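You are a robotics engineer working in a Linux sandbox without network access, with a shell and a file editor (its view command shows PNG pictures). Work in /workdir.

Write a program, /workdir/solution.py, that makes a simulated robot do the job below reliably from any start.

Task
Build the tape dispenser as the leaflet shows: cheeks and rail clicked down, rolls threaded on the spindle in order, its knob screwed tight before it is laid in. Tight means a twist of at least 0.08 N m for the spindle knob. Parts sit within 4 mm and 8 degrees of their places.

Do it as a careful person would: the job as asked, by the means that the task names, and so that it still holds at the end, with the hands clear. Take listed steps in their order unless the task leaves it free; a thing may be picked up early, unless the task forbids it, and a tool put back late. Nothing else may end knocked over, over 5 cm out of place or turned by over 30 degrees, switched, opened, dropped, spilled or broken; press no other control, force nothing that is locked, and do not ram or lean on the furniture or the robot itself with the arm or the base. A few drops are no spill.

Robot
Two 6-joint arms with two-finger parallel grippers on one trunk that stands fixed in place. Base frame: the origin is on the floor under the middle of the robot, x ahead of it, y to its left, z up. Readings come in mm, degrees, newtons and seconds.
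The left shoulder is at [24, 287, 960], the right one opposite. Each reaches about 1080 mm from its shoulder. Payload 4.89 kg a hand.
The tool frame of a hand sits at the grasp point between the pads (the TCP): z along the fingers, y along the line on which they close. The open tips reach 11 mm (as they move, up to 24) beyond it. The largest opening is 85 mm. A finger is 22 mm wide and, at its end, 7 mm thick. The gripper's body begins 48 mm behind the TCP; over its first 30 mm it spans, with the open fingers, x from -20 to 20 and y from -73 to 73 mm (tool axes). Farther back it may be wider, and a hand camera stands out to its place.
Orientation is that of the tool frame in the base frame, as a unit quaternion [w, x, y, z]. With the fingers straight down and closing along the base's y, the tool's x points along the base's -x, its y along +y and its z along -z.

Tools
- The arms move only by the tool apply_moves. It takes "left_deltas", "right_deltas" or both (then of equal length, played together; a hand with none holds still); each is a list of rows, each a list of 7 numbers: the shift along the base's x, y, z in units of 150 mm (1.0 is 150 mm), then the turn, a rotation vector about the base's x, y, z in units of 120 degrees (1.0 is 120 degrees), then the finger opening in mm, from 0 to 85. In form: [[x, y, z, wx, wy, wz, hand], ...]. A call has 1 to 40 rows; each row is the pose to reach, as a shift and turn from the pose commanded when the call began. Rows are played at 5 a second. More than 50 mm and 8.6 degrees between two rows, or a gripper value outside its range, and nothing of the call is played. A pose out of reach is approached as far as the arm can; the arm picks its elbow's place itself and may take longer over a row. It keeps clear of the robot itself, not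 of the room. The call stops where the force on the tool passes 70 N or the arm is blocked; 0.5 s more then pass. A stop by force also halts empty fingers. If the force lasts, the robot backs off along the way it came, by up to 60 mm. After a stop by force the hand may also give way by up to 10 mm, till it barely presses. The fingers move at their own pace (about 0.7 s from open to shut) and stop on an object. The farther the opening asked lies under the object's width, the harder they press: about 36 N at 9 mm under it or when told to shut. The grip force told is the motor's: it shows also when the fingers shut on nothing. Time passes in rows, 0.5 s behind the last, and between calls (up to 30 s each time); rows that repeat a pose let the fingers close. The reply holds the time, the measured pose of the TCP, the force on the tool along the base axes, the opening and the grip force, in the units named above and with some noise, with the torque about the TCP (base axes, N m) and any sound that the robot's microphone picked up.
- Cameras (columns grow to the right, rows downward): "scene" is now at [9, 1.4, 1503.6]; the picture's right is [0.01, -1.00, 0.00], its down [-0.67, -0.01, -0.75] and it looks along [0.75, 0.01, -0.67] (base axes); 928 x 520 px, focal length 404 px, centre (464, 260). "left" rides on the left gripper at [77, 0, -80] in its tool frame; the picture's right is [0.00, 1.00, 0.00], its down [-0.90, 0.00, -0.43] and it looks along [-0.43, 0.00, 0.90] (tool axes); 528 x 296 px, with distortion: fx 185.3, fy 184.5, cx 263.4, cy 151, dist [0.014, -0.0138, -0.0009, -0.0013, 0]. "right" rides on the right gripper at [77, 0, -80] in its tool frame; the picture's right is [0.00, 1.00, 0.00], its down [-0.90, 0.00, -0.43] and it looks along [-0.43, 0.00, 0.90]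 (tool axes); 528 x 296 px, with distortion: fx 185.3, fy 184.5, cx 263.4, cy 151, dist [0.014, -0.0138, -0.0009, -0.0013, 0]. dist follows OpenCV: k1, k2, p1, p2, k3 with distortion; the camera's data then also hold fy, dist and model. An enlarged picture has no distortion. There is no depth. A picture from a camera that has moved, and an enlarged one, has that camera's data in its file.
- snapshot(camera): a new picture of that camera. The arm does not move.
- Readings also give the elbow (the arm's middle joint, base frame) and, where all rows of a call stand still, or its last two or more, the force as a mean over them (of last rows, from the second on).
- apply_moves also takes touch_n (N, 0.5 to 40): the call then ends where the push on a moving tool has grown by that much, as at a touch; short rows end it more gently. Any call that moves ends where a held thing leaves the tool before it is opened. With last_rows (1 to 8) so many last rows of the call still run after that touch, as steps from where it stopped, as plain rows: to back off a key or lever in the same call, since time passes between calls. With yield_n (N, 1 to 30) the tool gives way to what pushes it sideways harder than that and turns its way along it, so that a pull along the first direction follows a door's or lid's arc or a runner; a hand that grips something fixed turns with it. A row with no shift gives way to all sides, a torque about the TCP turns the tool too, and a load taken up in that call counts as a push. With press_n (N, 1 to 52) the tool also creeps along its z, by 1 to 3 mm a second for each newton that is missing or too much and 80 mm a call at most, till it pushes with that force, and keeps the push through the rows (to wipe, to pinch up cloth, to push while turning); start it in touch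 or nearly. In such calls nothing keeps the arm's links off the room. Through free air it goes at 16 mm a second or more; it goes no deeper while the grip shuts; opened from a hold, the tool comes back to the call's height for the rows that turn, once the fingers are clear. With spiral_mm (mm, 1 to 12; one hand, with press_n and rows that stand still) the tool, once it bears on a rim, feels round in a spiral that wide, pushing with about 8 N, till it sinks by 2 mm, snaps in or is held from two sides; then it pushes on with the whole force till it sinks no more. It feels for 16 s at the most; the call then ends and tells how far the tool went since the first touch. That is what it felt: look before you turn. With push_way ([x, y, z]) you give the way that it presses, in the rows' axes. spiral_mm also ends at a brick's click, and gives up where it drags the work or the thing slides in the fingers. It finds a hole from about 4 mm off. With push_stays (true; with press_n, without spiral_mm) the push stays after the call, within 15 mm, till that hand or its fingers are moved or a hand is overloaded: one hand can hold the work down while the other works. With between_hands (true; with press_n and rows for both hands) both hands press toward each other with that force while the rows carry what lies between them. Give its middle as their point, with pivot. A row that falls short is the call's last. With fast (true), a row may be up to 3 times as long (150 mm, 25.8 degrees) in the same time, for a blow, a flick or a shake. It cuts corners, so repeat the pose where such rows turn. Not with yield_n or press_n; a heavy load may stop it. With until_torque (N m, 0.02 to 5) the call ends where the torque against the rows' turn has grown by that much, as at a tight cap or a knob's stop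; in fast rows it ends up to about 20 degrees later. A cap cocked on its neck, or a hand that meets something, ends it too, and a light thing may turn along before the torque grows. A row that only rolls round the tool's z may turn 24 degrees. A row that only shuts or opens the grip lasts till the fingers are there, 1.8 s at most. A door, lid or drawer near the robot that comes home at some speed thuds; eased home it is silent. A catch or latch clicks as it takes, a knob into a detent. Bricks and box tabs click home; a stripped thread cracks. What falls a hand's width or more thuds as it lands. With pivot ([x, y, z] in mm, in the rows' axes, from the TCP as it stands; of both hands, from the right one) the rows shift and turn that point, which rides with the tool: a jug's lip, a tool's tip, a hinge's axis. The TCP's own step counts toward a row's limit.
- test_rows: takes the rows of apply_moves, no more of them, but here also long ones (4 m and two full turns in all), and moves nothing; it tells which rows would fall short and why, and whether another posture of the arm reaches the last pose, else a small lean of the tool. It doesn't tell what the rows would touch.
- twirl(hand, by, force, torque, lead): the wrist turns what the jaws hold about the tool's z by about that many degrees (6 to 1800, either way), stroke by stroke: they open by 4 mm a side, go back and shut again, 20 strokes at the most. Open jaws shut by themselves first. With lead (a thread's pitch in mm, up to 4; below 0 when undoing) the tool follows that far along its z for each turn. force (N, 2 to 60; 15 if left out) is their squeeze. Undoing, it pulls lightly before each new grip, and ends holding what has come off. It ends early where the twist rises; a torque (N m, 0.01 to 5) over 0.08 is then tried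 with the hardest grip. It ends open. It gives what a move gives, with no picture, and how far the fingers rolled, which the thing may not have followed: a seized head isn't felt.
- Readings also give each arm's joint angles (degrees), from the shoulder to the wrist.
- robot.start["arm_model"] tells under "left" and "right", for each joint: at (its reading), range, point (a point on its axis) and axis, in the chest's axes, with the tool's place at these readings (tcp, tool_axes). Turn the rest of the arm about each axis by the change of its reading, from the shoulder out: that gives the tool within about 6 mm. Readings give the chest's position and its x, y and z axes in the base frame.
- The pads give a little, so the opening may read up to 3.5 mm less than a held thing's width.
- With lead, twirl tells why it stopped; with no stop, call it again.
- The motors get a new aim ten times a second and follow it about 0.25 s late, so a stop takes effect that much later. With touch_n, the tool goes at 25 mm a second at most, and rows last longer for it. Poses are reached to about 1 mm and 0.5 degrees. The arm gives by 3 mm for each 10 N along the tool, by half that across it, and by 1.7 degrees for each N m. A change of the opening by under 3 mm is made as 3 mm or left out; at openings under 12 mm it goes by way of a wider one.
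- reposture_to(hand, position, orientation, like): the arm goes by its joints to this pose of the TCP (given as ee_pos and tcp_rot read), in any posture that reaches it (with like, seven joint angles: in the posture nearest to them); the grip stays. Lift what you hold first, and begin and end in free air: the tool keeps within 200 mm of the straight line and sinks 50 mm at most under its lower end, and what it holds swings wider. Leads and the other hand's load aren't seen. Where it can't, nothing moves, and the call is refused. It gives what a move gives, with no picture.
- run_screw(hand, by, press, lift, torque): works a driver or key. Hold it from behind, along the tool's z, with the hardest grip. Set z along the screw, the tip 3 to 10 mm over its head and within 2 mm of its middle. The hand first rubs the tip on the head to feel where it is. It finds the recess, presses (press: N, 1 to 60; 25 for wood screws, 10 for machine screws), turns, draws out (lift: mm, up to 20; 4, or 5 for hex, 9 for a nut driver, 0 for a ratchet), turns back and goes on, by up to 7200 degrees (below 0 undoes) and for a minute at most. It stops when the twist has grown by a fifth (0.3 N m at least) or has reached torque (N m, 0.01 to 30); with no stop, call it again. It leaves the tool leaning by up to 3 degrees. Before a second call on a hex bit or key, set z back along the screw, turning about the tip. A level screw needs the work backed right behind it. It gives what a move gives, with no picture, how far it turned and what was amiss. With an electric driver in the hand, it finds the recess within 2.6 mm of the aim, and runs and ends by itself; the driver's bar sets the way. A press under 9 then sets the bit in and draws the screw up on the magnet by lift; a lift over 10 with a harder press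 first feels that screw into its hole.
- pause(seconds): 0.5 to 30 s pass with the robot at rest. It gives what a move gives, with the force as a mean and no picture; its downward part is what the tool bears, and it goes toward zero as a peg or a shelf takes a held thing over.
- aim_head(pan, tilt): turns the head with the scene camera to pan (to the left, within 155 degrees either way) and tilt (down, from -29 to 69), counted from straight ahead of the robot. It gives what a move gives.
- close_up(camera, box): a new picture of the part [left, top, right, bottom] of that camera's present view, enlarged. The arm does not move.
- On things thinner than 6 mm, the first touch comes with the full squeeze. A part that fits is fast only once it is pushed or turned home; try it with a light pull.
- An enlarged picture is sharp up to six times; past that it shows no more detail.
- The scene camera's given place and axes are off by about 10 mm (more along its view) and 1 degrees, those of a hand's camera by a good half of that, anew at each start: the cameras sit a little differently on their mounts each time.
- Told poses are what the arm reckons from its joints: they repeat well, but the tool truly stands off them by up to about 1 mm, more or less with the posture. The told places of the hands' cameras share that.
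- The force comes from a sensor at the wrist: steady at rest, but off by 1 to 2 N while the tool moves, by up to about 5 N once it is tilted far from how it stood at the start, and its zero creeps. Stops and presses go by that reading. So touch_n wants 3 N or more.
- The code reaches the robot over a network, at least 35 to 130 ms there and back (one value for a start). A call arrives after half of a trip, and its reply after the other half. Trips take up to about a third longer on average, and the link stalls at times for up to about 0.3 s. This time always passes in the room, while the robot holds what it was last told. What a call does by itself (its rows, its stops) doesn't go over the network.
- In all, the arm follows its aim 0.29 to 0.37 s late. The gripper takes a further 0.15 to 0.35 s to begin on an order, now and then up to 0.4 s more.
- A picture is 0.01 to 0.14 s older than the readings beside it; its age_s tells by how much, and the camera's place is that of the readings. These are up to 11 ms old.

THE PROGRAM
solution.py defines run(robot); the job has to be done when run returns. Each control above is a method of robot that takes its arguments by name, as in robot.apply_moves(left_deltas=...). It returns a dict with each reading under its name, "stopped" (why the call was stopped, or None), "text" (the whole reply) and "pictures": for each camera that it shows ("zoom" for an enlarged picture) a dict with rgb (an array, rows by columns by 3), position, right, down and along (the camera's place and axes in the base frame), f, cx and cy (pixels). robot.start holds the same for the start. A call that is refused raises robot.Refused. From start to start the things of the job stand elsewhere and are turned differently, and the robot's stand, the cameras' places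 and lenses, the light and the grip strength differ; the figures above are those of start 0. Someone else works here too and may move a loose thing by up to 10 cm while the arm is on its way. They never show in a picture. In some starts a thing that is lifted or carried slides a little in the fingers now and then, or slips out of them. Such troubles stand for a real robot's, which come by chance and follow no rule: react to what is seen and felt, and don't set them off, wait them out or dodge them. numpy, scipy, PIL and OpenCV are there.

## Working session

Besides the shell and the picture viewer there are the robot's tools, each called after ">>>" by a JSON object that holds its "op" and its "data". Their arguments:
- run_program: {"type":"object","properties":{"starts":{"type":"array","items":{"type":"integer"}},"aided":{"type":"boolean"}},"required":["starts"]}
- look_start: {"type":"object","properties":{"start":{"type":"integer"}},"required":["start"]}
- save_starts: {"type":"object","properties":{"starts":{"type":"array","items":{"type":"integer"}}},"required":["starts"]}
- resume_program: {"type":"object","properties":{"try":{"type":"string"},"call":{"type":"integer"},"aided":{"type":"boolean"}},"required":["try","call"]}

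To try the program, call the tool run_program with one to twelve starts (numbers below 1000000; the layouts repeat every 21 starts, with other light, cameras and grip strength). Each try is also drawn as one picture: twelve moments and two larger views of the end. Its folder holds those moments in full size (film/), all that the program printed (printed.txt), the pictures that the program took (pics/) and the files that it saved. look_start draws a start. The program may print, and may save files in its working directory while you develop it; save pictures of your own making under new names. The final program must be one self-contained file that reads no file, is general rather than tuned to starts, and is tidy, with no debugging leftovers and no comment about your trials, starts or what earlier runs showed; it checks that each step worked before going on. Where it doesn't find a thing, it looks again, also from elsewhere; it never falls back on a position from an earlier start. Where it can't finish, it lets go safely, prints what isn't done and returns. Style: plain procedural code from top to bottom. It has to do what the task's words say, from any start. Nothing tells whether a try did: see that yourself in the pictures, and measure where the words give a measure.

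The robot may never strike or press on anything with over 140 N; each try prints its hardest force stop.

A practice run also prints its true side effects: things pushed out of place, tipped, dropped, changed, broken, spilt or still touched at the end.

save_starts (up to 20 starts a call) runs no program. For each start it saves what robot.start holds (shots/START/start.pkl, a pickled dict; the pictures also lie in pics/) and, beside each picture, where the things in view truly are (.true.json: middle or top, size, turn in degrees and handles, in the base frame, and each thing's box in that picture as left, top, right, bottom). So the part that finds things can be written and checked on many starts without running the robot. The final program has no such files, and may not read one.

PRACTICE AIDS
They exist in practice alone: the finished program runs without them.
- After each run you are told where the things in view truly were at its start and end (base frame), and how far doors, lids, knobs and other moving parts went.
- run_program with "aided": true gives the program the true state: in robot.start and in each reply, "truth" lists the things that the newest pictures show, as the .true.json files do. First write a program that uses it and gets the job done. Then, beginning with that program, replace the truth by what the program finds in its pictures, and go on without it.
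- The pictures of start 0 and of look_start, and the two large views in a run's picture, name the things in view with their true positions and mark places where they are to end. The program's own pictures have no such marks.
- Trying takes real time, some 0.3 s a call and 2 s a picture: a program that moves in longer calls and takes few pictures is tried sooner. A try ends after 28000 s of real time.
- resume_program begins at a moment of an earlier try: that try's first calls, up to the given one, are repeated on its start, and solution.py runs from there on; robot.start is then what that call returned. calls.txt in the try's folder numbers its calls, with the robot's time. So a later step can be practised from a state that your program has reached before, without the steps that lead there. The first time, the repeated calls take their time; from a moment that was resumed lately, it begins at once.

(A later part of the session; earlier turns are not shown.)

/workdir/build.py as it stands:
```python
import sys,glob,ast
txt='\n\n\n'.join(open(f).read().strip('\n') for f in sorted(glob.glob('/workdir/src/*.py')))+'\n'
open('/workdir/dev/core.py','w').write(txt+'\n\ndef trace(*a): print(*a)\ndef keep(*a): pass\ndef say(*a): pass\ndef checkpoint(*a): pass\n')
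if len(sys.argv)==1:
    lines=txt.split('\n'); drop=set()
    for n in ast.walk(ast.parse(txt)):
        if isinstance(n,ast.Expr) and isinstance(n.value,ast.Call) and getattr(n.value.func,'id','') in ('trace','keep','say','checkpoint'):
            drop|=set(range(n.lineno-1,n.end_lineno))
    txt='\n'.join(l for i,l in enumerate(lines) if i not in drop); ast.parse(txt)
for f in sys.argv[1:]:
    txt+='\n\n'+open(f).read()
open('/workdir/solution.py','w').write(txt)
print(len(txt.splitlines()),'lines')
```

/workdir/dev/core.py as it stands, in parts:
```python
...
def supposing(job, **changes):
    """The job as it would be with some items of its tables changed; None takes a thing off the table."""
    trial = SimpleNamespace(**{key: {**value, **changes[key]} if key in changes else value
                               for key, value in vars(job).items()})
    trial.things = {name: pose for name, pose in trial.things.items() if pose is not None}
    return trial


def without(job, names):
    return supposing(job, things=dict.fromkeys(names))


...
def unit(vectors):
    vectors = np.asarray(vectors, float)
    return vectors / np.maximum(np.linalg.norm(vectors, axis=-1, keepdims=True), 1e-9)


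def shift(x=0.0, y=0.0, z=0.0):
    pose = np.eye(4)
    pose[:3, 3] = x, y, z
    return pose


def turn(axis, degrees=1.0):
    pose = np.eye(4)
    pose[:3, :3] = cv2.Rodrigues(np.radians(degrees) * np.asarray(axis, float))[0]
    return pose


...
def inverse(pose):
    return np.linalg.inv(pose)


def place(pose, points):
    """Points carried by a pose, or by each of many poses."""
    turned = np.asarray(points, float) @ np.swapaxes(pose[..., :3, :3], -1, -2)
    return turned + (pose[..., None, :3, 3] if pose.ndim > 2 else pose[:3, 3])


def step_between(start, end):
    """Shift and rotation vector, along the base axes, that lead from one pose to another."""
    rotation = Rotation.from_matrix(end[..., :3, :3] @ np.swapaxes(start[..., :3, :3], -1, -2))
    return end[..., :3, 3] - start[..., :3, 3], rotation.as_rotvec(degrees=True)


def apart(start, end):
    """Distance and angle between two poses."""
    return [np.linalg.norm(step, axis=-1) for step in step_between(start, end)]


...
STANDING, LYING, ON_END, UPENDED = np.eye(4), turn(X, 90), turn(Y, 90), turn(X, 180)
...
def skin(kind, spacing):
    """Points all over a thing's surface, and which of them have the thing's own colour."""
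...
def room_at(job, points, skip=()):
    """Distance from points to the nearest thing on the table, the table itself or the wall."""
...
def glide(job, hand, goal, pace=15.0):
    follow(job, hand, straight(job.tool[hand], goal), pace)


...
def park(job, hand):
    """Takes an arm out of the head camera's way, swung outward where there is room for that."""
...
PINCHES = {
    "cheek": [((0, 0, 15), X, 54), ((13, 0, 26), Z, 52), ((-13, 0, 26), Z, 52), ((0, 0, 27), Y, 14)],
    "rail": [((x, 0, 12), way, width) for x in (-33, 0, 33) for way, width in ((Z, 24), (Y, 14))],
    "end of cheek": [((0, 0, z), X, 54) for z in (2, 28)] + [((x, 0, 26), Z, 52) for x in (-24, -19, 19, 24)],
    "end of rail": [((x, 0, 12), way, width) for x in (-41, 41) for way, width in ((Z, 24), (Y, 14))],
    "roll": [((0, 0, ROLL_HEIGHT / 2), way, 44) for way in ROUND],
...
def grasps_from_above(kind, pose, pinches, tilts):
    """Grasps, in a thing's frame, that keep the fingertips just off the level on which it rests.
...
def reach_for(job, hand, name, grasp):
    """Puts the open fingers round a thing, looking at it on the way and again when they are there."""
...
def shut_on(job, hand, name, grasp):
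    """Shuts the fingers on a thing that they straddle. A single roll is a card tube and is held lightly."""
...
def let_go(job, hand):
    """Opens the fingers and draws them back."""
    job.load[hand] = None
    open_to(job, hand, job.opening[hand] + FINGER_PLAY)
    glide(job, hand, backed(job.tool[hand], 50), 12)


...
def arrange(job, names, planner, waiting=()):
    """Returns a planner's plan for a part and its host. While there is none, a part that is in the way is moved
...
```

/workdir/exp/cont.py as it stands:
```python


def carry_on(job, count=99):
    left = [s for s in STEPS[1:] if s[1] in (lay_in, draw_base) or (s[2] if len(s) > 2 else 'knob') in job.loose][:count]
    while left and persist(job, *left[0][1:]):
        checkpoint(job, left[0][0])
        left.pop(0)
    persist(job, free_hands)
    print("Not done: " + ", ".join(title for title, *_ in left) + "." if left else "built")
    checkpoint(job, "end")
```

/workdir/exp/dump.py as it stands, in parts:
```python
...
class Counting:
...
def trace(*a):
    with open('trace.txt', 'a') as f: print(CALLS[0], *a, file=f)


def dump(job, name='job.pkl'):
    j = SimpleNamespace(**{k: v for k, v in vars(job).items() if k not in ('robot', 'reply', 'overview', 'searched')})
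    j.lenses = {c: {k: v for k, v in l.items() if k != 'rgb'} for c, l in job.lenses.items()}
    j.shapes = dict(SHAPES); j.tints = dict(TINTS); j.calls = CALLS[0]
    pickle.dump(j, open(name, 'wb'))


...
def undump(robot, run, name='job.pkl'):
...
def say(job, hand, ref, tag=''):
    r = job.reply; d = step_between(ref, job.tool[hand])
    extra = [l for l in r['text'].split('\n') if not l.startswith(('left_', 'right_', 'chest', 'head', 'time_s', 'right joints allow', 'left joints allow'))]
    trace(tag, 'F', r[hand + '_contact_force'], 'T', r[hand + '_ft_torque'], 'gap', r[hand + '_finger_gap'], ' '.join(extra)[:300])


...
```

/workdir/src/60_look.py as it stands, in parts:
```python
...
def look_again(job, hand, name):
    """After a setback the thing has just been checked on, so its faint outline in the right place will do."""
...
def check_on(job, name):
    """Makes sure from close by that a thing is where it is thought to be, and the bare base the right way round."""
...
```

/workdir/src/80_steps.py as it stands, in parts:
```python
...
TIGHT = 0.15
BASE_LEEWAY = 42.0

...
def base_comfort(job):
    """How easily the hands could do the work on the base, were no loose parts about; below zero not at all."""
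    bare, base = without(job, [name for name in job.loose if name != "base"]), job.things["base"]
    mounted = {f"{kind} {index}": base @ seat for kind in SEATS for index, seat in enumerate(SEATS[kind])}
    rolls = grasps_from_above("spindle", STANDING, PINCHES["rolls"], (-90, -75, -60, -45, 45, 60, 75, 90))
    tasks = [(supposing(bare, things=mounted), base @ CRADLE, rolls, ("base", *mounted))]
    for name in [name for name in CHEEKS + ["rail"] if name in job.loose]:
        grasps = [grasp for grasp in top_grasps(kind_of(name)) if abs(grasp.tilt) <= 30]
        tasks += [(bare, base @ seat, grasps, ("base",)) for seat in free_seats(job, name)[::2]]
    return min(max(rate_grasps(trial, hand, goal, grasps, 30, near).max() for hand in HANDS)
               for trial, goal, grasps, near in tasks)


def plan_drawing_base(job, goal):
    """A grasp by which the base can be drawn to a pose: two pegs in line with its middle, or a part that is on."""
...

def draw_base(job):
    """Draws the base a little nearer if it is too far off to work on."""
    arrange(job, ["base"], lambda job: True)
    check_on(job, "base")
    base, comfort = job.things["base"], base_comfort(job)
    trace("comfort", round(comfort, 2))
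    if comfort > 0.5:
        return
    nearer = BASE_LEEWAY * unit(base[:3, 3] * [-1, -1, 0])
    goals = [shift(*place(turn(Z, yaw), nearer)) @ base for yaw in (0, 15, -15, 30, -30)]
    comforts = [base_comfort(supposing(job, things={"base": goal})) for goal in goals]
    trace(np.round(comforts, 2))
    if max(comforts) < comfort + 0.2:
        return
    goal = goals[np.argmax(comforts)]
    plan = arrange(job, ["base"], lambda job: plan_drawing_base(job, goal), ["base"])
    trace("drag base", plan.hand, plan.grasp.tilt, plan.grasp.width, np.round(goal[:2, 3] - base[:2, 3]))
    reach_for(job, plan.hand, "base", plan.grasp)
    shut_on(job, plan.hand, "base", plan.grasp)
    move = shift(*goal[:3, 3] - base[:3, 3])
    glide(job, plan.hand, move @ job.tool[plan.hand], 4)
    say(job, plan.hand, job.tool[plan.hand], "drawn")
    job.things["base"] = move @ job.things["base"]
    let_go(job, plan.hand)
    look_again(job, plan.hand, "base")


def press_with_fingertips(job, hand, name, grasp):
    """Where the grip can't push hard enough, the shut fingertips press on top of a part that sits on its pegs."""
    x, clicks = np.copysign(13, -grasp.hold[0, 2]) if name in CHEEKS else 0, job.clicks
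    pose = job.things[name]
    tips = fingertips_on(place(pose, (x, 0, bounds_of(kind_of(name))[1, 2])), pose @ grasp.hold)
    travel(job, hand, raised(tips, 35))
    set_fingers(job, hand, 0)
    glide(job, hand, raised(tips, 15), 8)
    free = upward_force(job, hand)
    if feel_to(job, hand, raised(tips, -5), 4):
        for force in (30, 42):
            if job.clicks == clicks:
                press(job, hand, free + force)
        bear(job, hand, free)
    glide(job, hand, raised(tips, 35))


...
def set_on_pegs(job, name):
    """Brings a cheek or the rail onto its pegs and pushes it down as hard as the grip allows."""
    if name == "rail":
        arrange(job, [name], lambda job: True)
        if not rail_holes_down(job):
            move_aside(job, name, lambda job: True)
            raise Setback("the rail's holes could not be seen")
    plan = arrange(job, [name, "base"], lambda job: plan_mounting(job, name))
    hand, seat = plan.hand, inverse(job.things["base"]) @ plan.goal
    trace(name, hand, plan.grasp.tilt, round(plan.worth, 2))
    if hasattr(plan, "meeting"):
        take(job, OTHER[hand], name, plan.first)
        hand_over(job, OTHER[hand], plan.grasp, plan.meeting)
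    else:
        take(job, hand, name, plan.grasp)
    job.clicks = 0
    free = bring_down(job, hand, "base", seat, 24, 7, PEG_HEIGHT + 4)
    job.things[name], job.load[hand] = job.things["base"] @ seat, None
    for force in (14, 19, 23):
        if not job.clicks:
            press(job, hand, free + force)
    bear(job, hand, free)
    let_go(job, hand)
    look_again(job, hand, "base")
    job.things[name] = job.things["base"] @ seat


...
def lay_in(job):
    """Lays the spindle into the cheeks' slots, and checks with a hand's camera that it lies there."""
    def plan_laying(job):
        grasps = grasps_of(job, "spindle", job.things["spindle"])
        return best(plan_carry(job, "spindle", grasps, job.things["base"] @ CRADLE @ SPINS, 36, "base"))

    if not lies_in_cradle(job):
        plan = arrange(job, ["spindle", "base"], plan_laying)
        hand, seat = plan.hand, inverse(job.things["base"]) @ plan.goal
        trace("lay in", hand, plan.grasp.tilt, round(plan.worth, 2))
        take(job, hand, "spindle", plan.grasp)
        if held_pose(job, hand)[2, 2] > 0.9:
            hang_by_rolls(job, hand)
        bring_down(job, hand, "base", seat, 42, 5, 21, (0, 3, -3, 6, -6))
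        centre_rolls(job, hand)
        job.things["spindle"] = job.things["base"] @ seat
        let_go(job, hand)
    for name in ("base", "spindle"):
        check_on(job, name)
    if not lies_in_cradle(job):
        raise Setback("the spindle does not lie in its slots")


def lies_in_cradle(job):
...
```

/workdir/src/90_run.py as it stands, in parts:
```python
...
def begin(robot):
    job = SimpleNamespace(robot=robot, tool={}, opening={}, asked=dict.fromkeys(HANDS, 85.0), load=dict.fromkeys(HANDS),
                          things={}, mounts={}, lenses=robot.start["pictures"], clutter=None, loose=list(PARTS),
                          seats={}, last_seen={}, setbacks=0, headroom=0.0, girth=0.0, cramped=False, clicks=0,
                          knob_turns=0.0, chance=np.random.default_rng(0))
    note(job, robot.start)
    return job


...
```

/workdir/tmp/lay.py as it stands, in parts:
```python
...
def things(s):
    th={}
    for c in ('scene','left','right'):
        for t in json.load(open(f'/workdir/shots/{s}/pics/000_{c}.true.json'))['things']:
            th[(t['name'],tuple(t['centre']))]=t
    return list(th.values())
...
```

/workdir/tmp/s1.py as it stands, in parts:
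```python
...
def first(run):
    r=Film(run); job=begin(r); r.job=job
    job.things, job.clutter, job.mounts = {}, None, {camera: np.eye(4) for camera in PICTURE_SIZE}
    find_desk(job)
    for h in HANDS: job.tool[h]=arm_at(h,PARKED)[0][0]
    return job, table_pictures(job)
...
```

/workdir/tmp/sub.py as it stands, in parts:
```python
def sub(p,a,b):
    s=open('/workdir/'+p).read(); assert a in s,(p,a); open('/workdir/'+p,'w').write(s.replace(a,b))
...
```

```bash
cd /workdir/tmp && cat sub.py && cat > p1.py <<'EOF'
from sub import *
P='../src/80_steps.py'
sub(P,'''    rolls = grasps_from_above("spindle", STANDING, PINCHES["rolls"], (-90, -75, -60, -45, 45, 60, 75, 90))
''','''    rolls = grasps_from_above("spindle", STANDING, PINCHES["rolls"], range(-90, 91, 15))
''')
s=open(P).read()
a=s.index('def draw_base(job):'); b=s.index('def press_with_fingertips')
s=s[:a]+'''def handier_base_poses(job):
    """Poses a little nearer than where the base first stood, clear of what stays; the least turned come first."""
    base, fixed = job.things["base"], without(job, job.loose)
    home = min(job.home, job.home @ turn(Z, 180), key=lambda pose: apart(pose, base)[1])
    nearer = BASE_LEEWAY * unit(home[:3, 3] * [-1, -1, 0])
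    goals = [shift(*place(turn(Z, way), nearer)) @ home @ turn(Z, yaw)
             for yaw, way in product((0, 10, -10, 20, -20), (0, 25, -25))]
    now, *rooms = [room_at(fixed, place(pose, skin("base", 9.0)[0]), ("table",)).min() for pose in [base] + goals]
    return [goal for goal, room in zip(goals, rooms) if room > min(now, 8)]


def draw_base(job):
    """Draws and turns the base a little if it is too far off to work on."""
    arrange(job, ["base"], lambda job: True)
    if job.home is None:
        check_on(job, "base")
        job.home = job.things["base"]
    comfort = base_comfort(job)
    trace("comfort", round(comfort, 2))
    goals = handier_base_poses(job) if comfort < 0.5 - 0.2 * job.setbacks else []
    comforts = [min(base_comfort(supposing(job, things={"base": goal})), 0.8) for goal in goals]
    if max(comforts, default=comfort) < comfort + 0.15:
        return
    goal = goals[np.argmax(comforts)]
    trace(np.round(comforts, 2))
    plan = arrange(job, ["base"], lambda job: plan_drawing_base(job, goal), ["base"])
    trace("drag base", plan.hand, plan.grasp.tilt, plan.grasp.width, np.round(step_between(job.things["base"], goal)).tolist())
    reach_for(job, plan.hand, "base", plan.grasp)
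    shut_on(job, plan.hand, "base", plan.grasp)
    move = goal @ inverse(job.things["base"])
    move[2] = 0, 0, 1, 0
    glide(job, plan.hand, move @ job.tool[plan.hand], 4)
    say(job, plan.hand, job.tool[plan.hand], "drawn")
    job.things["base"] = goal
    let_go(job, plan.hand)
    look_again(job, plan.hand, "base")
    park(job, plan.hand)


'''+s[b:]
open(P,'w').write(s)
sub(P,'''    if name == "rail":
        arrange(job, [name], lambda job: True)
''','''    draw_base(job)
    if name == "rail":
        arrange(job, [name], lambda job: True)
''')
sub(P,'''    if not lies_in_cradle(job):
        plan = arrange(job, ["spindle", "base"], plan_laying)
''','''    if not lies_in_cradle(job):
        draw_base(job)
        plan = arrange(job, ["spindle", "base"], plan_laying)
''')
sub('../src/90_run.py','knob_turns=0.0, chance','knob_turns=0.0, home=None, chance')
sub('../exp/dump.py','knob_turns=0.0, chance',"knob_turns=0.0, home=None, chance")
EOF
python p1.py; cd ..; sed -n 157,172p src/60_look.py; grep -n "def settled" -A8 src/*.py; grep -n "def fit" -A30 src/50_vision.py | head -60
```

```text
def sub(p,a,b):
    s=open('/workdir/'+p).read(); assert a in s,(p,a); open('/workdir/'+p,'w').write(s.replace(a,b))
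def cut(p,a,b,new):
    s=open('/workdir/'+p).read(); i=s.index(a); j=s.index(b,i) if b else len(s); open('/workdir/'+p,'w').write(s[:i]+new+s[j:])
def find_in(job, view, name):
    """Corrects a thing's place by a picture, and returns by how much. After a big jump it is searched for anew.
    A lying cheek is nearly square, so it is tried in every turn."""
    kind, pose, before = kind_of(name), job.things[name], centre_of(job, name)
    twist = 0 if SHAPES[kind][0].round and abs(pose[2, 2]) > 0.9 else 180 if kind == "cheek" and pose[2, 1] > 0.9 else 5
    found = find_again(job, name, view, 24, twist)
    keep(job, name, view, pose, found.pose if found else pose)
    if found:
        job.things[name] = blended(job, view, name, found.pose)
    moved = np.linalg.norm(centre_of(job, name) - before)
    if not found or moved > 19 or twist and apart(pose, found.pose)[1] > 25:
        job.last_seen[name] = centre_of(job, name)
        raise Setback(f"the {name} is not where it was")
    return moved


src/55_search.py:173:def settled(kind, way):
src/55_search.py-174-    """A thing turned a given way, resting on a level surface with its middle over the origin."""
src/55_search.py-175-    return shift(*-place(way, middle_of(kind))[:2], -lowest_of(kind, way)) @ way
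src/55_search.py-176-
src/55_search.py-177-
src/55_search.py-178-def resting_poses(kind, toppled):
src/55_search.py-179-    """The poses in which a thing can rest: as it is handed out, or all others."""
src/55_search.py-180-    step = int(np.clip(800 / size_of(kind), 5, 15))
src/55_search.py-181-    return [turn(Z, yaw) @ settled(kind, way) for way, span in (RESTS[kind][1:] if toppled else RESTS[kind][:1])
193:def fit(job, views, name, pose, reach, freedom=FLAT):
194-    """Moves a thing's model onto the pictures' edges. The columns of `freedom` are the shifts and turns
195-    about its middle, along the base axes, that it may make. Also tells what share of its edges were found."""
196-    for reach in np.maximum([reach, reach / 2.5, reach / 6], 1.5):
197-        middle = place(pose, middle_of(kind_of(name)))
198-        sightings = [found for found in (edges_across(job, view, name, pose, reach) for view in views) if found]
199-        if not sightings:
200-            return SimpleNamespace(pose=pose, support=0.0, sightings=[])
201-        for found in sightings:
202-            eye, points = eye_of(job, found.view), place(pose, found.local)
203-            moves = [place(nudge(0.01 * way), points - middle) + middle for way in freedom.T]
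204-            found.rates = np.column_stack([100 * ((project(found.view, eye, move)[0] - found.pixels)
205-                                                  * found.normals).sum(1) for move in moves])
206-        change = likeliest_change(sightings, reach)
207-        for width in np.geomspace(reach / 4, max(reach / 8, 0.3), 5):
208-            normal, pull = np.eye(len(change)) * 0.5 / reach ** 2, np.zeros(len(change))
209-            for found in sightings:
210-                found.aim, found.trust = match(found, found.rates @ change, width)
211-                weighted = found.rates.T * found.trust / (found.scale ** 2 + 4)
212-                normal, pull = normal + weighted @ found.rates, pull + weighted @ found.aim
213-            change = np.linalg.solve(normal, pull)
214-        pose = shift(*middle) @ nudge(freedom @ change) @ shift(*-middle) @ pose
215-    support = np.concatenate([match(found, found.rates @ change, 0.4 * reach)[1] for found in sightings]).mean()
216-    return SimpleNamespace(pose=pose, support=support, sightings=sightings)
217-
218-Traceback (most recent call last):
  File "/workdir/tmp/p1.py", line 3, in <module>
    sub(P,'''    rolls = grasps_from_above("spindle", STANDING, PINCHES["rolls"], (-90, -75, -60, -45, 45, 60, 75, 90))
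    ~~~^^^^^^^^^^^^^^^^^^^^^^^^^^^^^^^^^^^^^^^^^^^^^^^^^^^^^^^^^^^^^^^^^^^^^^^^^^^^^^^^^^^^^^^^^^^^^^^^^^^^^^^^^^^^^^^^
    ''','''    rolls = grasps_from_above("spindle", STANDING, PINCHES["rolls"], range(-90, 91, 15))
    ^^^^^^^^^^^^^^^^^^^^^^^^^^^^^^^^^^^^^^^^^^^^^^^^^^^^^^^^^^^^^^^^^^^^^^^^^^^^^^^^^^^^^^^^^^^^^^^
    ''')
    ^^^^
  File "/workdir/tmp/sub.py", line 2, in sub
    s=open('/workdir/'+p).read(); assert a in s,(p,a); open('/workdir/'+p,'w').write(s.replace(a,b))
      ~~~~^^^^^^^^^^^^^^^
FileNotFoundError: [Errno 2] No such file or directory: '/workdir/../src/80_steps.py'
```

```bash
cd /workdir/tmp && grep -n "^FLAT" ../src/*.py; sed -i "s#'\.\./src#'src#g; s#'\.\./exp#'exp#g; s#open(P)#open('/workdir/'+P)#; s#open(P,'w')#open('/workdir/'+P,'w')#" p1.py && sed -i '/move\[2\] = 0, 0, 1, 0/d; /^    move = goal @ inverse/d; s/glide(job, plan.hand, move @ job.tool\[plan.hand\], 4)/glide(job, plan.hand, goal @ inverse(job.things["base"]) @ job.tool[plan.hand], 4)/' p1.py && python p1.py && cd .. && python build.py exp/dump.py && grep -n "def handier_base_poses" -B20 -A40 src/80_steps.py
```

```text
../src/50_vision.py:5:FLAT = np.eye(6)[:, [0, 1, 5]]
2516 lines
138-
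139-def plan_drawing_base(job, goal):
140-    """A grasp by which the base can be drawn to a pose: two pegs in line with its middle, or a part that is on."""
141-    base, grasps = job.things["base"], []
142-    way = unit(place(inverse(base), goal[:3, 3]))
143-    for name in CHEEKS + ["rail"]:
144-        if name not in job.loose:
145-            grasps += [SimpleNamespace(**dict(vars(grasp), hold=job.seats[name][1] @ grasp.hold))
146-                       for grasp in top_grasps(kind_of(name))]
147-            continue
148-        for seat in free_seats(job, name):
149-            if abs(np.cross(seat[:3, 3], way)[2]) < 45:
150-                width = 65.8 if name == "rail" else 37.8
151-                grasps += [pinch(seat[:3, 3] + 2.5 * Z, -Z, seat[:3, 0], width, tilt, 0, -10 * np.sign(tilt))
152-                           for tilt in range(-30, 31, 10)]
153-    points, others = place(straight(base, goal, 12), skin("base", 9.0)[0]).reshape(-1, 3), without(job, ["base"])
154-    room = room_at(others, points, ("table", *LEAFLETS)).min()
155-    return best(plan_carry(job, "base", grasps, goal[None], 20, "table")) if grasps and room > 6 else None
156-
157-
158:def handier_base_poses(job):
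159-    """Poses a little nearer than where the base first stood, clear of what stays; the least turned come first."""
160-    base, fixed = job.things["base"], without(job, job.loose)
161-    home = min(job.home, job.home @ turn(Z, 180), key=lambda pose: apart(pose, base)[1])
162-    nearer = BASE_LEEWAY * unit(home[:3, 3] * [-1, -1, 0])
163-    goals = [shift(*place(turn(Z, way), nearer)) @ home @ turn(Z, yaw)
164-             for yaw, way in product((0, 10, -10, 20, -20), (0, 25, -25))]
165-    now, *rooms = [room_at(fixed, place(pose, skin("base", 9.0)[0]), ("table",)).min() for pose in [base] + goals]
166-    return [goal for goal, room in zip(goals, rooms) if room > min(now, 8)]
167-
168-
169-def draw_base(job):
170-    """Draws and turns the base a little if it is too far off to work on."""
171-    arrange(job, ["base"], lambda job: True)
172-    if job.home is None:
173-        check_on(job, "base")
174-        job.home = job.things["base"]
175-    comfort = base_comfort(job)
176-    trace("comfort", round(comfort, 2))
177-    goals = handier_base_poses(job) if comfort < 0.5 - 0.2 * job.setbacks else []
178-    comforts = [min(base_comfort(supposing(job, things={"base": goal})), 0.8) for goal in goals]
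179-    if max(comforts, default=comfort) < comfort + 0.15:
180-        return
181-    goal = goals[np.argmax(comforts)]
182-    trace(np.round(comforts, 2))
183-    plan = arrange(job, ["base"], lambda job: plan_drawing_base(job, goal), ["base"])
184-    trace("drag base", plan.hand, plan.grasp.tilt, plan.grasp.width, np.round(step_between(job.things["base"], goal)).tolist())
185-    reach_for(job, plan.hand, "base", plan.grasp)
186-    shut_on(job, plan.hand, "base", plan.grasp)
187-    glide(job, plan.hand, goal @ inverse(job.things["base"]) @ job.tool[plan.hand], 4)
188-    say(job, plan.hand, job.tool[plan.hand], "drawn")
189-    job.things["base"] = goal
190-    let_go(job, plan.hand)
191-    look_again(job, plan.hand, "base")
192-    park(job, plan.hand)
193-
194-
195-def press_with_fingertips(job, hand, name, grasp):
196-    """Where the grip can't push hard enough, the shut fingertips press on top of a part that sits on its pegs."""
197-    x, clicks = np.copysign(13, -grasp.hold[0, 2]) if name in CHEEKS else 0, job.clicks
198-    pose = job.things[name]
```

>>> {"op": "run_program", "data": {"starts": [630,647,635,646,650,651]}}

```text
start 630: the program ran to its end; ended at 1348 s after 443 calls; force stops 0; side effects: none; picture: runs/058_start630/film.png
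truly, at the start (base frame, mm): dispenser base middle [968.0, 3.0, 755.0], turned -85.0 degrees; tape spindle middle [859.0, 18.0, 809.0], turned -135.0 degrees; pink tape roll middle [912.0, -177.0, 747.0], turned 11.0 degrees; orange tape roll middle [845.0, -69.0, 747.0], turned -108.0 degrees; yellow tape roll middle [940.0, -281.0, 747.0], turned 46.0 degrees; green tape roll middle [759.0, -73.0, 747.0], turned 88.0 degrees; teal tape roll middle [731.0, -244.0, 747.0], turned 18.0 degrees; purple tape roll middle [773.0, -157.0, 747.0], turned -5.0 degrees; dispenser cheek middle [823.0, 139.0, 747.0], turned 111.0 degrees; dispenser cheek middle [770.0, 38.0, 747.0], turned -143.0 degrees; tape rail middle [966.0, 326.0, 747.0], turned 169.0 degrees; spindle knob middle [730.0, 123.0, 756.0], turned -52.0 degrees; red pen barrel middle [805.0, 350.0, 805.0], turned 180.0 degrees; green ink cartridge middle [755.0, 350.0, 775.0], turned 180.0 degrees; blue pen barrel middle [805.0, 400.0, 805.0], turned 180.0 degrees; red ink cartridge middle [755.0, 400.0, 775.0], turned 180.0 degrees
truly, at the end (base frame, mm): dispenser base middle [926.0, 4.0, 755.0], turned -95.0 degrees; tape spindle middle [937.0, 14.0, 797.0], turned -5.0 degrees; pink tape roll middle [940.0, 43.0, 796.0], turned 175.0 degrees; orange tape roll middle [939.0, 28.0, 797.0], turned 175.0 degrees; yellow tape roll middle [937.0, 10.0, 797.0], turned 175.0 degrees; green tape roll middle [936.0, -5.0, 797.0], turned -5.0 degrees; teal tape roll middle [935.0, -20.0, 796.0], turned -5.0 degrees; purple tape roll middle [933.0, -35.0, 796.0], turned 175.0 degrees; dispenser cheek middle [941.0, 62.0, 787.0], turned 86.0 degrees; dispenser cheek middle [931.0, -56.0, 787.0], turned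 86.0 degrees; tape rail middle [893.0, 7.0, 773.0], turned -95.0 degrees; spindle knob middle [931.0, -59.0, 797.0], turned 175.0 degrees
Setback: the cheek two is not where it was.
Setback: the left arm was stopped: stopped in row 9 (left hand): the held thing left the tool; the commanded pose is now the measured one.
Setback: the left arm was stopped: stopped in row 21 (left hand): the held thing left the tool; the commanded pose is now the measured one.
The tape dispenser is built.

start 647: the program ran to its end; ended at 1376 s after 446 calls; force stops 0; side effects: none; picture: runs/058_start647/film.png
truly, at the start (base frame, mm): dispenser base middle [950.0, -40.0, 755.0], turned -90.0 degrees; tape spindle middle [720.0, 10.0, 809.0], turned 49.0 degrees; pink tape roll middle [742.0, -66.0, 747.0], turned -150.0 degrees; orange tape roll middle [828.0, -170.0, 747.0], turned 134.0 degrees; yellow tape roll middle [955.0, -290.0, 747.0], turned -109.0 degrees; green tape roll middle [866.0, -67.0, 747.0], turned -85.0 degrees; teal tape roll middle [841.0, -285.0, 747.0], turned 69.0 degrees; purple tape roll middle [729.0, -253.0, 747.0], turned -87.0 degrees; dispenser cheek middle [904.0, 107.0, 747.0], turned 126.0 degrees; dispenser cheek middle [925.0, 216.0, 747.0], turned 73.0 degrees; tape rail middle [763.0, 130.0, 747.0], turned 74.0 degrees; spindle knob middle [802.0, 19.0, 756.0], turned 25.0 degrees; green ink cartridge middle [755.0, 300.0, 775.0], turned -180.0 degrees; red pen barrel middle [805.0, 300.0, 805.0], turned 180.0 degrees; red ink cartridge middle [755.0, 350.0, 775.0], turned -180.0 degrees; blue pen barrel middle [805.0, 350.0, 805.0], turned 180.0 degrees
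truly, at the end (base frame, mm): dispenser base middle [908.0, -37.0, 755.0], turned -90.0 degrees; tape spindle middle [919.0, -26.0, 797.0], turned 180.0 degrees; pink tape roll middle [919.0, 3.0, 796.0], turned 0.0 degrees; orange tape roll middle [919.0, -12.0, 796.0], turned 0.0 degrees; yellow tape roll middle [919.0, -30.0, 796.0], turned -1.0 degrees; green tape roll middle [919.0, -45.0, 796.0], turned -1.0 degrees; teal tape roll middle [919.0, -60.0, 796.0], turned 180.0 degrees; purple tape roll middle [919.0, -75.0, 796.0], turned -1.0 degrees; dispenser cheek middle [919.0, 22.0, 787.0], turned 90.0 degrees; dispenser cheek middle [918.0, -96.0, 787.0], turned 90.0 degrees; tape rail middle [875.0, -37.0, 773.0], turned 90.0 degrees; spindle knob middle [919.0, -99.0, 797.0], turned 180.0 degrees
Setback: the roll pink is not where it was.
The tape dispenser is built.

start 635: the program ran to its end; ended at 1035 s after 346 calls; force stops 0; side effects: none; picture: runs/058_start635/film.png
truly, at the start (base frame, mm): dispenser base middle [900.0, 59.0, 755.0], turned -88.0 degrees; tape spindle middle [722.0, 214.0, 809.0], turned 133.0 degrees; pink tape roll middle [696.0, -147.0, 747.0], turned -38.0 degrees; orange tape roll middle [844.0, -224.0, 747.0], turned 104.0 degrees; yellow tape roll middle [1018.0, -258.0, 747.0], turned 66.0 degrees; green tape roll middle [759.0, 114.0, 747.0], turned 138.0 degrees; teal tape roll middle [771.0, -250.0, 747.0], turned -106.0 degrees; purple tape roll middle [925.0, -123.0, 747.0], turned 169.0 degrees; dispenser cheek middle [786.0, -82.0, 747.0], turned -82.0 degrees; dispenser cheek middle [903.0, 290.0, 747.0], turned 69.0 degrees; tape rail middle [775.0, 37.0, 747.0],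 turned 1.0 degrees; spindle knob middle [700.0, -24.0, 756.0], turned 76.0 degrees; red pen barrel middle [755.0, 350.0, 805.0], turned 180.0 degrees; green ink cartridge middle [705.0, 350.0, 775.0], turned 180.0 degrees; blue pen barrel middle [755.0, 400.0, 805.0], turned 180.0 degrees; red ink cartridge middle [705.0, 400.0, 775.0], turned 180.0 degrees
truly, at the end (base frame, mm): dispenser base middle [900.0, 59.0, 755.0], turned -88.0 degrees; tape spindle middle [909.0, 71.0, 797.0], turned 2.0 degrees; pink tape roll middle [908.0, 99.0, 796.0], turned -178.0 degrees; orange tape roll middle [909.0, 84.0, 796.0], turned 2.0 degrees; yellow tape roll middle [910.0, 66.0, 796.0], turned 1.0 degrees; green tape roll middle [910.0, 51.0, 796.0], turned 1.0 degrees; teal tape roll middle [910.0, 36.0, 796.0], turned 2.0 degrees; purple tape roll middle [910.0, 21.0, 796.0], turned -178.0 degrees; dispenser cheek middle [908.0, 118.0, 787.0], turned 92.0 degrees; dispenser cheek middle [912.0, 0.0, 787.0], turned 92.0 degrees; tape rail middle [867.0, 58.0, 773.0], turned -88.0 degrees; spindle knob middle [911.0, -3.0, 797.0], turned 2.0 degrees
The tape dispenser is built.

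start 646: the program ran to its end; ended at 1140 s after 388 calls; force stops 0; side effects: none; picture: runs/058_start646/film.png
truly, at the start (base frame, mm): dispenser base middle [901.0, 101.0, 755.0], turned -93.0 degrees; tape spindle middle [762.0, 146.0, 809.0], turned 107.0 degrees; pink tape roll middle [778.0, -74.0, 747.0], turned -11.0 degrees; orange tape roll middle [676.0, -41.0, 747.0], turned -59.0 degrees; yellow tape roll middle [931.0, -152.0, 747.0], turned 74.0 degrees; green tape roll middle [776.0, 59.0, 747.0], turned 44.0 degrees; teal tape roll middle [674.0, 50.0, 747.0], turned 167.0 degrees; purple tape roll middle [924.0, -68.0, 747.0], turned -158.0 degrees; dispenser cheek middle [919.0, 262.0, 747.0], turned 159.0 degrees; dispenser cheek middle [820.0, 248.0, 747.0], turned 168.0 degrees; tape rail middle [741.0, 344.0, 747.0], turned -72.0 degrees; spindle knob middle [847.0, -167.0, 756.0], turned 93.0 degrees; green ink cartridge middle [705.0, 450.0, 775.0], turned 180.0 degrees; red pen barrel middle [755.0, 450.0, 805.0], turned 180.0 degrees; red ink cartridge middle [705.0, 500.0, 775.0], turned 180.0 degrees; blue pen barrel middle [755.0, 500.0, 805.0], turned 180.0 degrees
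truly, at the end (base frame, mm): dispenser base middle [857.0, 97.0, 755.0], turned -93.0 degrees; tape spindle middle [868.0, 108.0, 797.0], turned -3.0 degrees; pink tape roll middle [869.0, 137.0, 796.0], turned 177.0 degrees; orange tape roll middle [868.0, 122.0, 796.0], turned 177.0 degrees; yellow tape roll middle [868.0, 104.0, 796.0], turned -3.0 degrees; green tape roll middle [866.0, 89.0, 796.0], turned 175.0 degrees; teal tape roll middle [866.0, 74.0, 796.0], turned -3.0 degrees; purple tape roll middle [865.0, 59.0, 796.0], turned 177.0 degrees; dispenser cheek middle [870.0, 156.0, 787.0], turned -92.0 degrees; dispenser cheek middle [864.0, 38.0, 787.0], turned 87.0 degrees; tape rail middle [824.0, 99.0, 773.0], turned -93.0 degrees; spindle knob middle [864.0, 35.0, 797.0], turned -3.0 degrees
Setback: the rail is not where it was.
The tape dispenser is built.

start 650: the program ran to its end; ended at 1085 s after 377 calls; force stops 0; side effects: none; picture: runs/058_start650/film.png
truly, at the start (base frame, mm): dispenser base middle [712.0, -94.0, 755.0], turned -134.0 degrees; tape spindle middle [502.0, 44.0, 809.0], turned -130.0 degrees; pink tape roll middle [451.0, -92.0, 747.0], turned -153.0 degrees; orange tape roll middle [537.0, -70.0, 747.0], turned -75.0 degrees; yellow tape roll middle [597.0, -188.0, 747.0], turned -114.0 degrees; green tape roll middle [497.0, -253.0, 747.0], turned -75.0 degrees; teal tape roll middle [626.0, 0.0, 747.0], turned 54.0 degrees; purple tape roll middle [466.0, -181.0, 747.0], turned -49.0 degrees; dispenser cheek middle [865.0, 175.0, 747.0], turned 65.0 degrees; dispenser cheek middle [844.0, 51.0, 747.0], turned 2.0 degrees; tape rail middle [733.0, 79.0, 747.0], turned -18.0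 degrees; spindle knob middle [632.0, 186.0, 756.0], turned 19.0 degrees; red pen barrel middle [852.0, 279.0, 805.0], turned 135.0 degrees; green ink cartridge middle [817.0, 315.0, 775.0], turned 135.0 degrees; blue pen barrel middle [887.0, 315.0, 805.0], turned 135.0 degrees; red ink cartridge middle [852.0, 350.0, 775.0], turned 135.0 degrees
truly, at the end (base frame, mm): dispenser base middle [713.0, -94.0, 755.0], turned -134.0 degrees; tape spindle middle [728.0, -93.0, 797.0], turned -44.0 degrees; pink tape roll middle [748.0, -73.0, 796.0], turned -44.0 degrees; orange tape roll middle [737.0, -84.0, 796.0], turned -44.0 degrees; yellow tape roll middle [725.0, -96.0, 796.0], turned -44.0 degrees; green tape roll middle [714.0, -107.0, 796.0], turned -44.0 degrees; teal tape roll middle [704.0, -118.0, 796.0], turned 136.0 degrees; purple tape roll middle [693.0, -129.0, 796.0], turned -44.0 degrees; dispenser cheek middle [679.0, -144.0, 787.0], turned 46.0 degrees; dispenser cheek middle [761.0, -59.0, 787.0], turned 46.0 degrees; tape rail middle [689.0, -71.0, 773.0], turned -134.0 degrees; spindle knob middle [677.0, -146.0, 797.0], turned 136.0 degrees
Setback: the right arm was stopped: stopped in row 7 (right hand): the held thing left the tool; the commanded pose is now the measured one.
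The tape dispenser is built.

start 651: the program ran to its end; ended at 1059 s after 372 calls; force stops 0; side effects: none; picture: runs/058_start651/film.png
truly, at the start (base frame, mm): dispenser base middle [968.0, 3.0, 755.0], turned -85.0 degrees; tape spindle middle [859.0, 18.0, 809.0], turned -135.0 degrees; pink tape roll middle [912.0, -177.0, 747.0], turned 11.0 degrees; orange tape roll middle [845.0, -69.0, 747.0], turned -108.0 degrees; yellow tape roll middle [940.0, -281.0, 747.0], turned 46.0 degrees; green tape roll middle [759.0, -73.0, 747.0], turned 88.0 degrees; teal tape roll middle [731.0, -244.0, 747.0], turned 18.0 degrees; purple tape roll middle [773.0, -157.0, 747.0], turned -5.0 degrees; dispenser cheek middle [823.0, 139.0, 747.0], turned 111.0 degrees; dispenser cheek middle [770.0, 38.0, 747.0], turned -143.0 degrees; tape rail middle [966.0, 326.0, 747.0], turned 169.0 degrees; spindle knob middle [730.0, 123.0, 756.0], turned -52.0 degrees; green ink cartridge middle [755.0, 350.0, 775.0], turned 180.0 degrees; red pen barrel middle [805.0, 350.0, 805.0], turned 180.0 degrees; red ink cartridge middle [755.0, 400.0, 775.0], turned 180.0 degrees; blue pen barrel middle [805.0, 400.0, 805.0], turned 180.0 degrees
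truly, at the end (base frame, mm): dispenser base middle [926.0, 3.0, 755.0], turned -94.0 degrees; tape spindle middle [936.0, 14.0, 797.0], turned -4.0 degrees; pink tape roll middle [938.0, 42.0, 796.0], turned 176.0 degrees; orange tape roll middle [938.0, 27.0, 796.0], turned 176.0 degrees; yellow tape roll middle [936.0, 10.0, 796.0], turned 175.0 degrees; green tape roll middle [935.0, -5.0, 796.0], turned -5.0 degrees; teal tape roll middle [934.0, -21.0, 796.0], turned 176.0 degrees; purple tape roll middle [932.0, -36.0, 796.0], turned 176.0 degrees; dispenser cheek middle [940.0, 61.0, 787.0], turned 85.0 degrees; dispenser cheek middle [932.0, -57.0, 787.0], turned 86.0 degrees; tape rail middle [893.0, 5.0, 773.0], turned -94.0 degrees; spindle knob middle [931.0, -60.0, 797.0], turned 176.0 degrees
The tape dispenser is built.
```

```bash
cd /workdir && sed -i 's/^BASE_LEEWAY = 42.0/BASE_LEEWAY = 40.0/' src/80_steps.py && for r in runs/058_*; do echo $r; grep -E "comfort|drag base|drawn|lay in|^[0-9]+ \[" $r/trace.txt | cut -c1-170; done; cat > exp/e.py <<'EOF'
def run(robot):
    job = undump(Counting(robot), '057_start609', 'c347.pkl')
    carry_on(job)
EOF
sed -i 's/s\[1\] in (lay_in, draw_base)/s[1] in (lay_in,)/' exp/cont.py; python build.py exp/dump.py exp/cont.py exp/e.py
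```

```text
runs/058_start630
32 comfort -0.02
32 [ 0.04  0.03 -0.38 -0.17 -0.01 -0.03  0.8   0.8   0.57 -0.01 -0.04 -0.06
46 drag base right -30 65.8 [[-42.0, -0.0, 0.0], [0.0, 0.0, -10.0]]
53 drawn F [2.1, 1.9, 2.4] T [-0.38, 0.06, -0.37] gap 65.9 
60 comfort 0.82
99 comfort 0.78
116 comfort 0.78
135 comfort 0.78
175 comfort 0.82
200 comfort 0.82
414 comfort 0.81
414 lay in right -45 0.27
runs/058_start635
32 comfort 0.57
35 comfort 0.57
73 comfort 0.55
111 comfort 0.55
318 comfort 0.54
318 lay in right -45 0.35
runs/058_start646
32 comfort 0.43
32 [0.8 0.8 0.8 0.8 0.8 0.8 0.8 0.8 0.8 0.8 0.8 0.8 0.8 0.8 0.8]
32 drag base left 0 65.8 [[-42.0, -5.0, 0.0], [0.0, 0.0, 0.0]]
39 drawn F [0.2, 0.8, 0.7] T [0.0, -0.05, 0.1] gap 66.0 
46 comfort 1.0
84 comfort 1.0
125 comfort 1.0
145 comfort 1.0
360 comfort 1.0
360 lay in right -60 0.71
runs/058_start647
98 comfort 0.23
98 [ 0.8   0.8   0.8   0.24  0.24 -0.02  0.8   0.8   0.8  -0.06 -0.   -0.06
112 drag base right -20 65.8 [[-42.0, 2.0, 0.0], [0.0, 0.0, 0.0]]
119 drawn F [-0.5, -1.3, 1.0] T [0.23, -0.11, -0.17] gap 66.0 
126 comfort 0.87
163 comfort 0.87
199 comfort 0.87
418 comfort 0.87
418 lay in right -45 0.69
runs/058_start650
33 comfort 1.0
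36 comfort 1.0
76 comfort 1.0
112 comfort 1.0
349 comfort 1.0
349 lay in right 60 0.81
runs/058_start651
32 comfort -0.16
32 [ 0.15  0.15 -0.38 -0.16 -0.01 -0.04  0.8   0.8   0.63 -0.06 -0.02 -0.06
46 drag base right -30 65.8 [[-42.0, -0.0, 0.0], [0.0, 0.0, -10.0]]
53 drawn F [1.9, 0.9, -0.5] T [-0.03, -0.06, -0.09] gap 66.1 
60 comfort 0.87
97 comfort 0.8
132 comfort 0.83
343 comfort 0.82
343 lay in right -45 0.65
2533 lines
```

>>> {"op": "resume_program", "data": {"try": "057_start609", "call": 347}}

```text
start 609: the program ran to its end; ended at 1210 s after 61 calls; force stops 0; side effects: none; picture: runs/059_start609/film.png
truly, at the start (base frame, mm): dispenser base middle [968.0, 3.0, 755.0], turned -85.0 degrees; tape spindle middle [859.0, 18.0, 809.0], turned -135.0 degrees; pink tape roll middle [912.0, -177.0, 747.0], turned 11.0 degrees; orange tape roll middle [845.0, -69.0, 747.0], turned -108.0 degrees; yellow tape roll middle [940.0, -281.0, 747.0], turned 46.0 degrees; green tape roll middle [759.0, -73.0, 747.0], turned 88.0 degrees; teal tape roll middle [731.0, -244.0, 747.0], turned 18.0 degrees; purple tape roll middle [773.0, -157.0, 747.0], turned -5.0 degrees; dispenser cheek middle [823.0, 139.0, 747.0], turned 111.0 degrees; dispenser cheek middle [770.0, 38.0, 747.0], turned -143.0 degrees; tape rail middle [966.0, 326.0, 747.0], turned 169.0 degrees; spindle knob middle [730.0, 123.0, 756.0], turned -52.0 degrees; green ink cartridge middle [755.0, 350.0, 775.0], turned 180.0 degrees; red pen barrel middle [805.0, 350.0, 805.0], turned 180.0 degrees; red ink cartridge middle [755.0, 400.0, 775.0], turned 180.0 degrees; blue pen barrel middle [805.0, 400.0, 805.0], turned 180.0 degrees
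truly, at the end (base frame, mm): dispenser base middle [930.0, 4.0, 755.0], turned -94.0 degrees; tape spindle middle [942.0, 14.0, 797.0], turned 176.0 degrees; pink tape roll middle [944.0, 43.0, 796.0], turned -4.0 degrees; orange tape roll middle [943.0, 28.0, 796.0], turned 176.0 degrees; yellow tape roll middle [942.0, 10.0, 796.0], turned 176.0 degrees; green tape roll middle [940.0, -5.0, 796.0], turned -5.0 degrees; teal tape roll middle [939.0, -20.0, 796.0], turned -4.0 degrees; purple tape roll middle [938.0, -35.0, 796.0], turned -4.0 degrees; dispenser cheek middle [936.0, -56.0, 787.0], turned 86.0 degrees; dispenser cheek middle [945.0, 62.0, 787.0], turned 86.0 degrees; tape rail middle [898.0, 6.0, 773.0], turned -94.0 degrees; spindle knob middle [936.0, -59.0, 797.0], turned -4.0 degrees
built
```

```bash
cd /workdir; cat tmp/s.sh; for r in 058_start630 058_start647 058_start646 058_start650; do echo $r; grep -E "Setback|gone|retriev|move|=====|BUG" runs/$r/trace.txt | cut -c1-200 | grep -v "===== thread" ; done; python build.py exp/dump.py
```

```text
#!/bin/bash
# s.sh RUN [before] [after]: the trace round setbacks
grep -v " again \| candidate " /workdir/runs/$1/trace.txt | sed -e 's/the commanded pose.*</</' -e 's/ T \[[^]]*\]//' -e 's/the force on the tool changed by as much as was asked/touch/' | grep -B${2:-6} -A${3:-3} "Setback\|BUG" | cut -c1-190
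058_start630
26 ===== find the parts robot time 99.3 cpu 90
32 move aside spindle left -15 [932. 211. 740.] [0. 0. 1.]
57 ===== have the base within reach robot time 209.6 cpu 103
95 ===== click cheek one down robot time 287.6 cpu 109
103 Setback the cheek two is not where it was < mount set_on_pegs take reach_for look_again find_in
123 Setback the left arm was stopped: stopped in row 9 (left hand): the held thing left the tool; the commanded pose is now the measured one < mount set_on_pegs hand_over travel follow
171 ===== click cheek two down robot time 528.6 cpu 195
187 Setback the left arm was stopped: stopped in row 21 (left hand): the held thing left the tool; the commanded pose is now the measured one < mount set_on_pegs hand_over travel follow
240 ===== click rail down robot time 713.9 cpu 234
244 move aside spindle left -15 [912. 211. 740.] [0. 0. 1.]
409 ===== screw the knob tight robot time 1252.7 cpu 276
442 ===== lay the spindle in robot time 1344.5 cpu 297
443 ===== end robot time 1347.9 cpu 297
058_start647
75 ===== find the parts robot time 336.5 cpu 183
98 move aside roll green right 0 [833. -79. 740.] [0. 0. 1.]
123 ===== have the base within reach robot time 480.9 cpu 226
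159 ===== click cheek one down robot time 555.5 cpu 233
195 ===== click cheek two down robot time 634.5 cpu 241
236 ===== click rail down robot time 722.5 cpu 247
243 Setback the roll pink is not where it was < thread_roll take reach_for look_again find_in
413 ===== screw the knob tight robot time 1283.5 cpu 317
445 ===== lay the spindle in robot time 1372.5 cpu 339
446 ===== end robot time 1376.1 cpu 339
058_start646
26 ===== find the parts robot time 93.9 cpu 93
43 ===== have the base within reach robot time 168.0 cpu 102
80 ===== click cheek one down robot time 245.8 cpu 110
84 move aside cheek two left -15 [687. 239. 740.] [0. 0. 1.]
121 ===== click cheek two down robot time 338.8 cpu 121
133 Setback the rail is not where it was < mount set_on_pegs take reach_for look_again find_in
187 ===== click rail down robot time 519.1 cpu 161
308 move aside knob right 0 [826. -62. 740.] [0. 0. 1.]
355 ===== screw the knob tight robot time 1047.3 cpu 204
387 ===== lay the spindle in robot time 1136.6 cpu 228
388 ===== end robot time 1140.2 cpu 228
058_start650
27 ===== find the parts robot time 102.6 cpu 99
33 ===== have the base within reach robot time 144.1 cpu 103
71 ===== click cheek one down robot time 222.8 cpu 110
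75 gone cheek two
108 ===== click cheek two down robot time 307.6 cpu 122
160 ===== click rail down robot time 421.4 cpu 131
171 Setback the right arm was stopped: stopped in row 7 (right hand): the held thing left the tool; the commanded pose is now the measured one < thread_roll take glide follow
344 ===== screw the knob tight robot time 997.6 cpu 203
376 ===== lay the spindle in robot time 1081.7 cpu 226
377 ===== end robot time 1085.1 cpu 226
2516 lines
```

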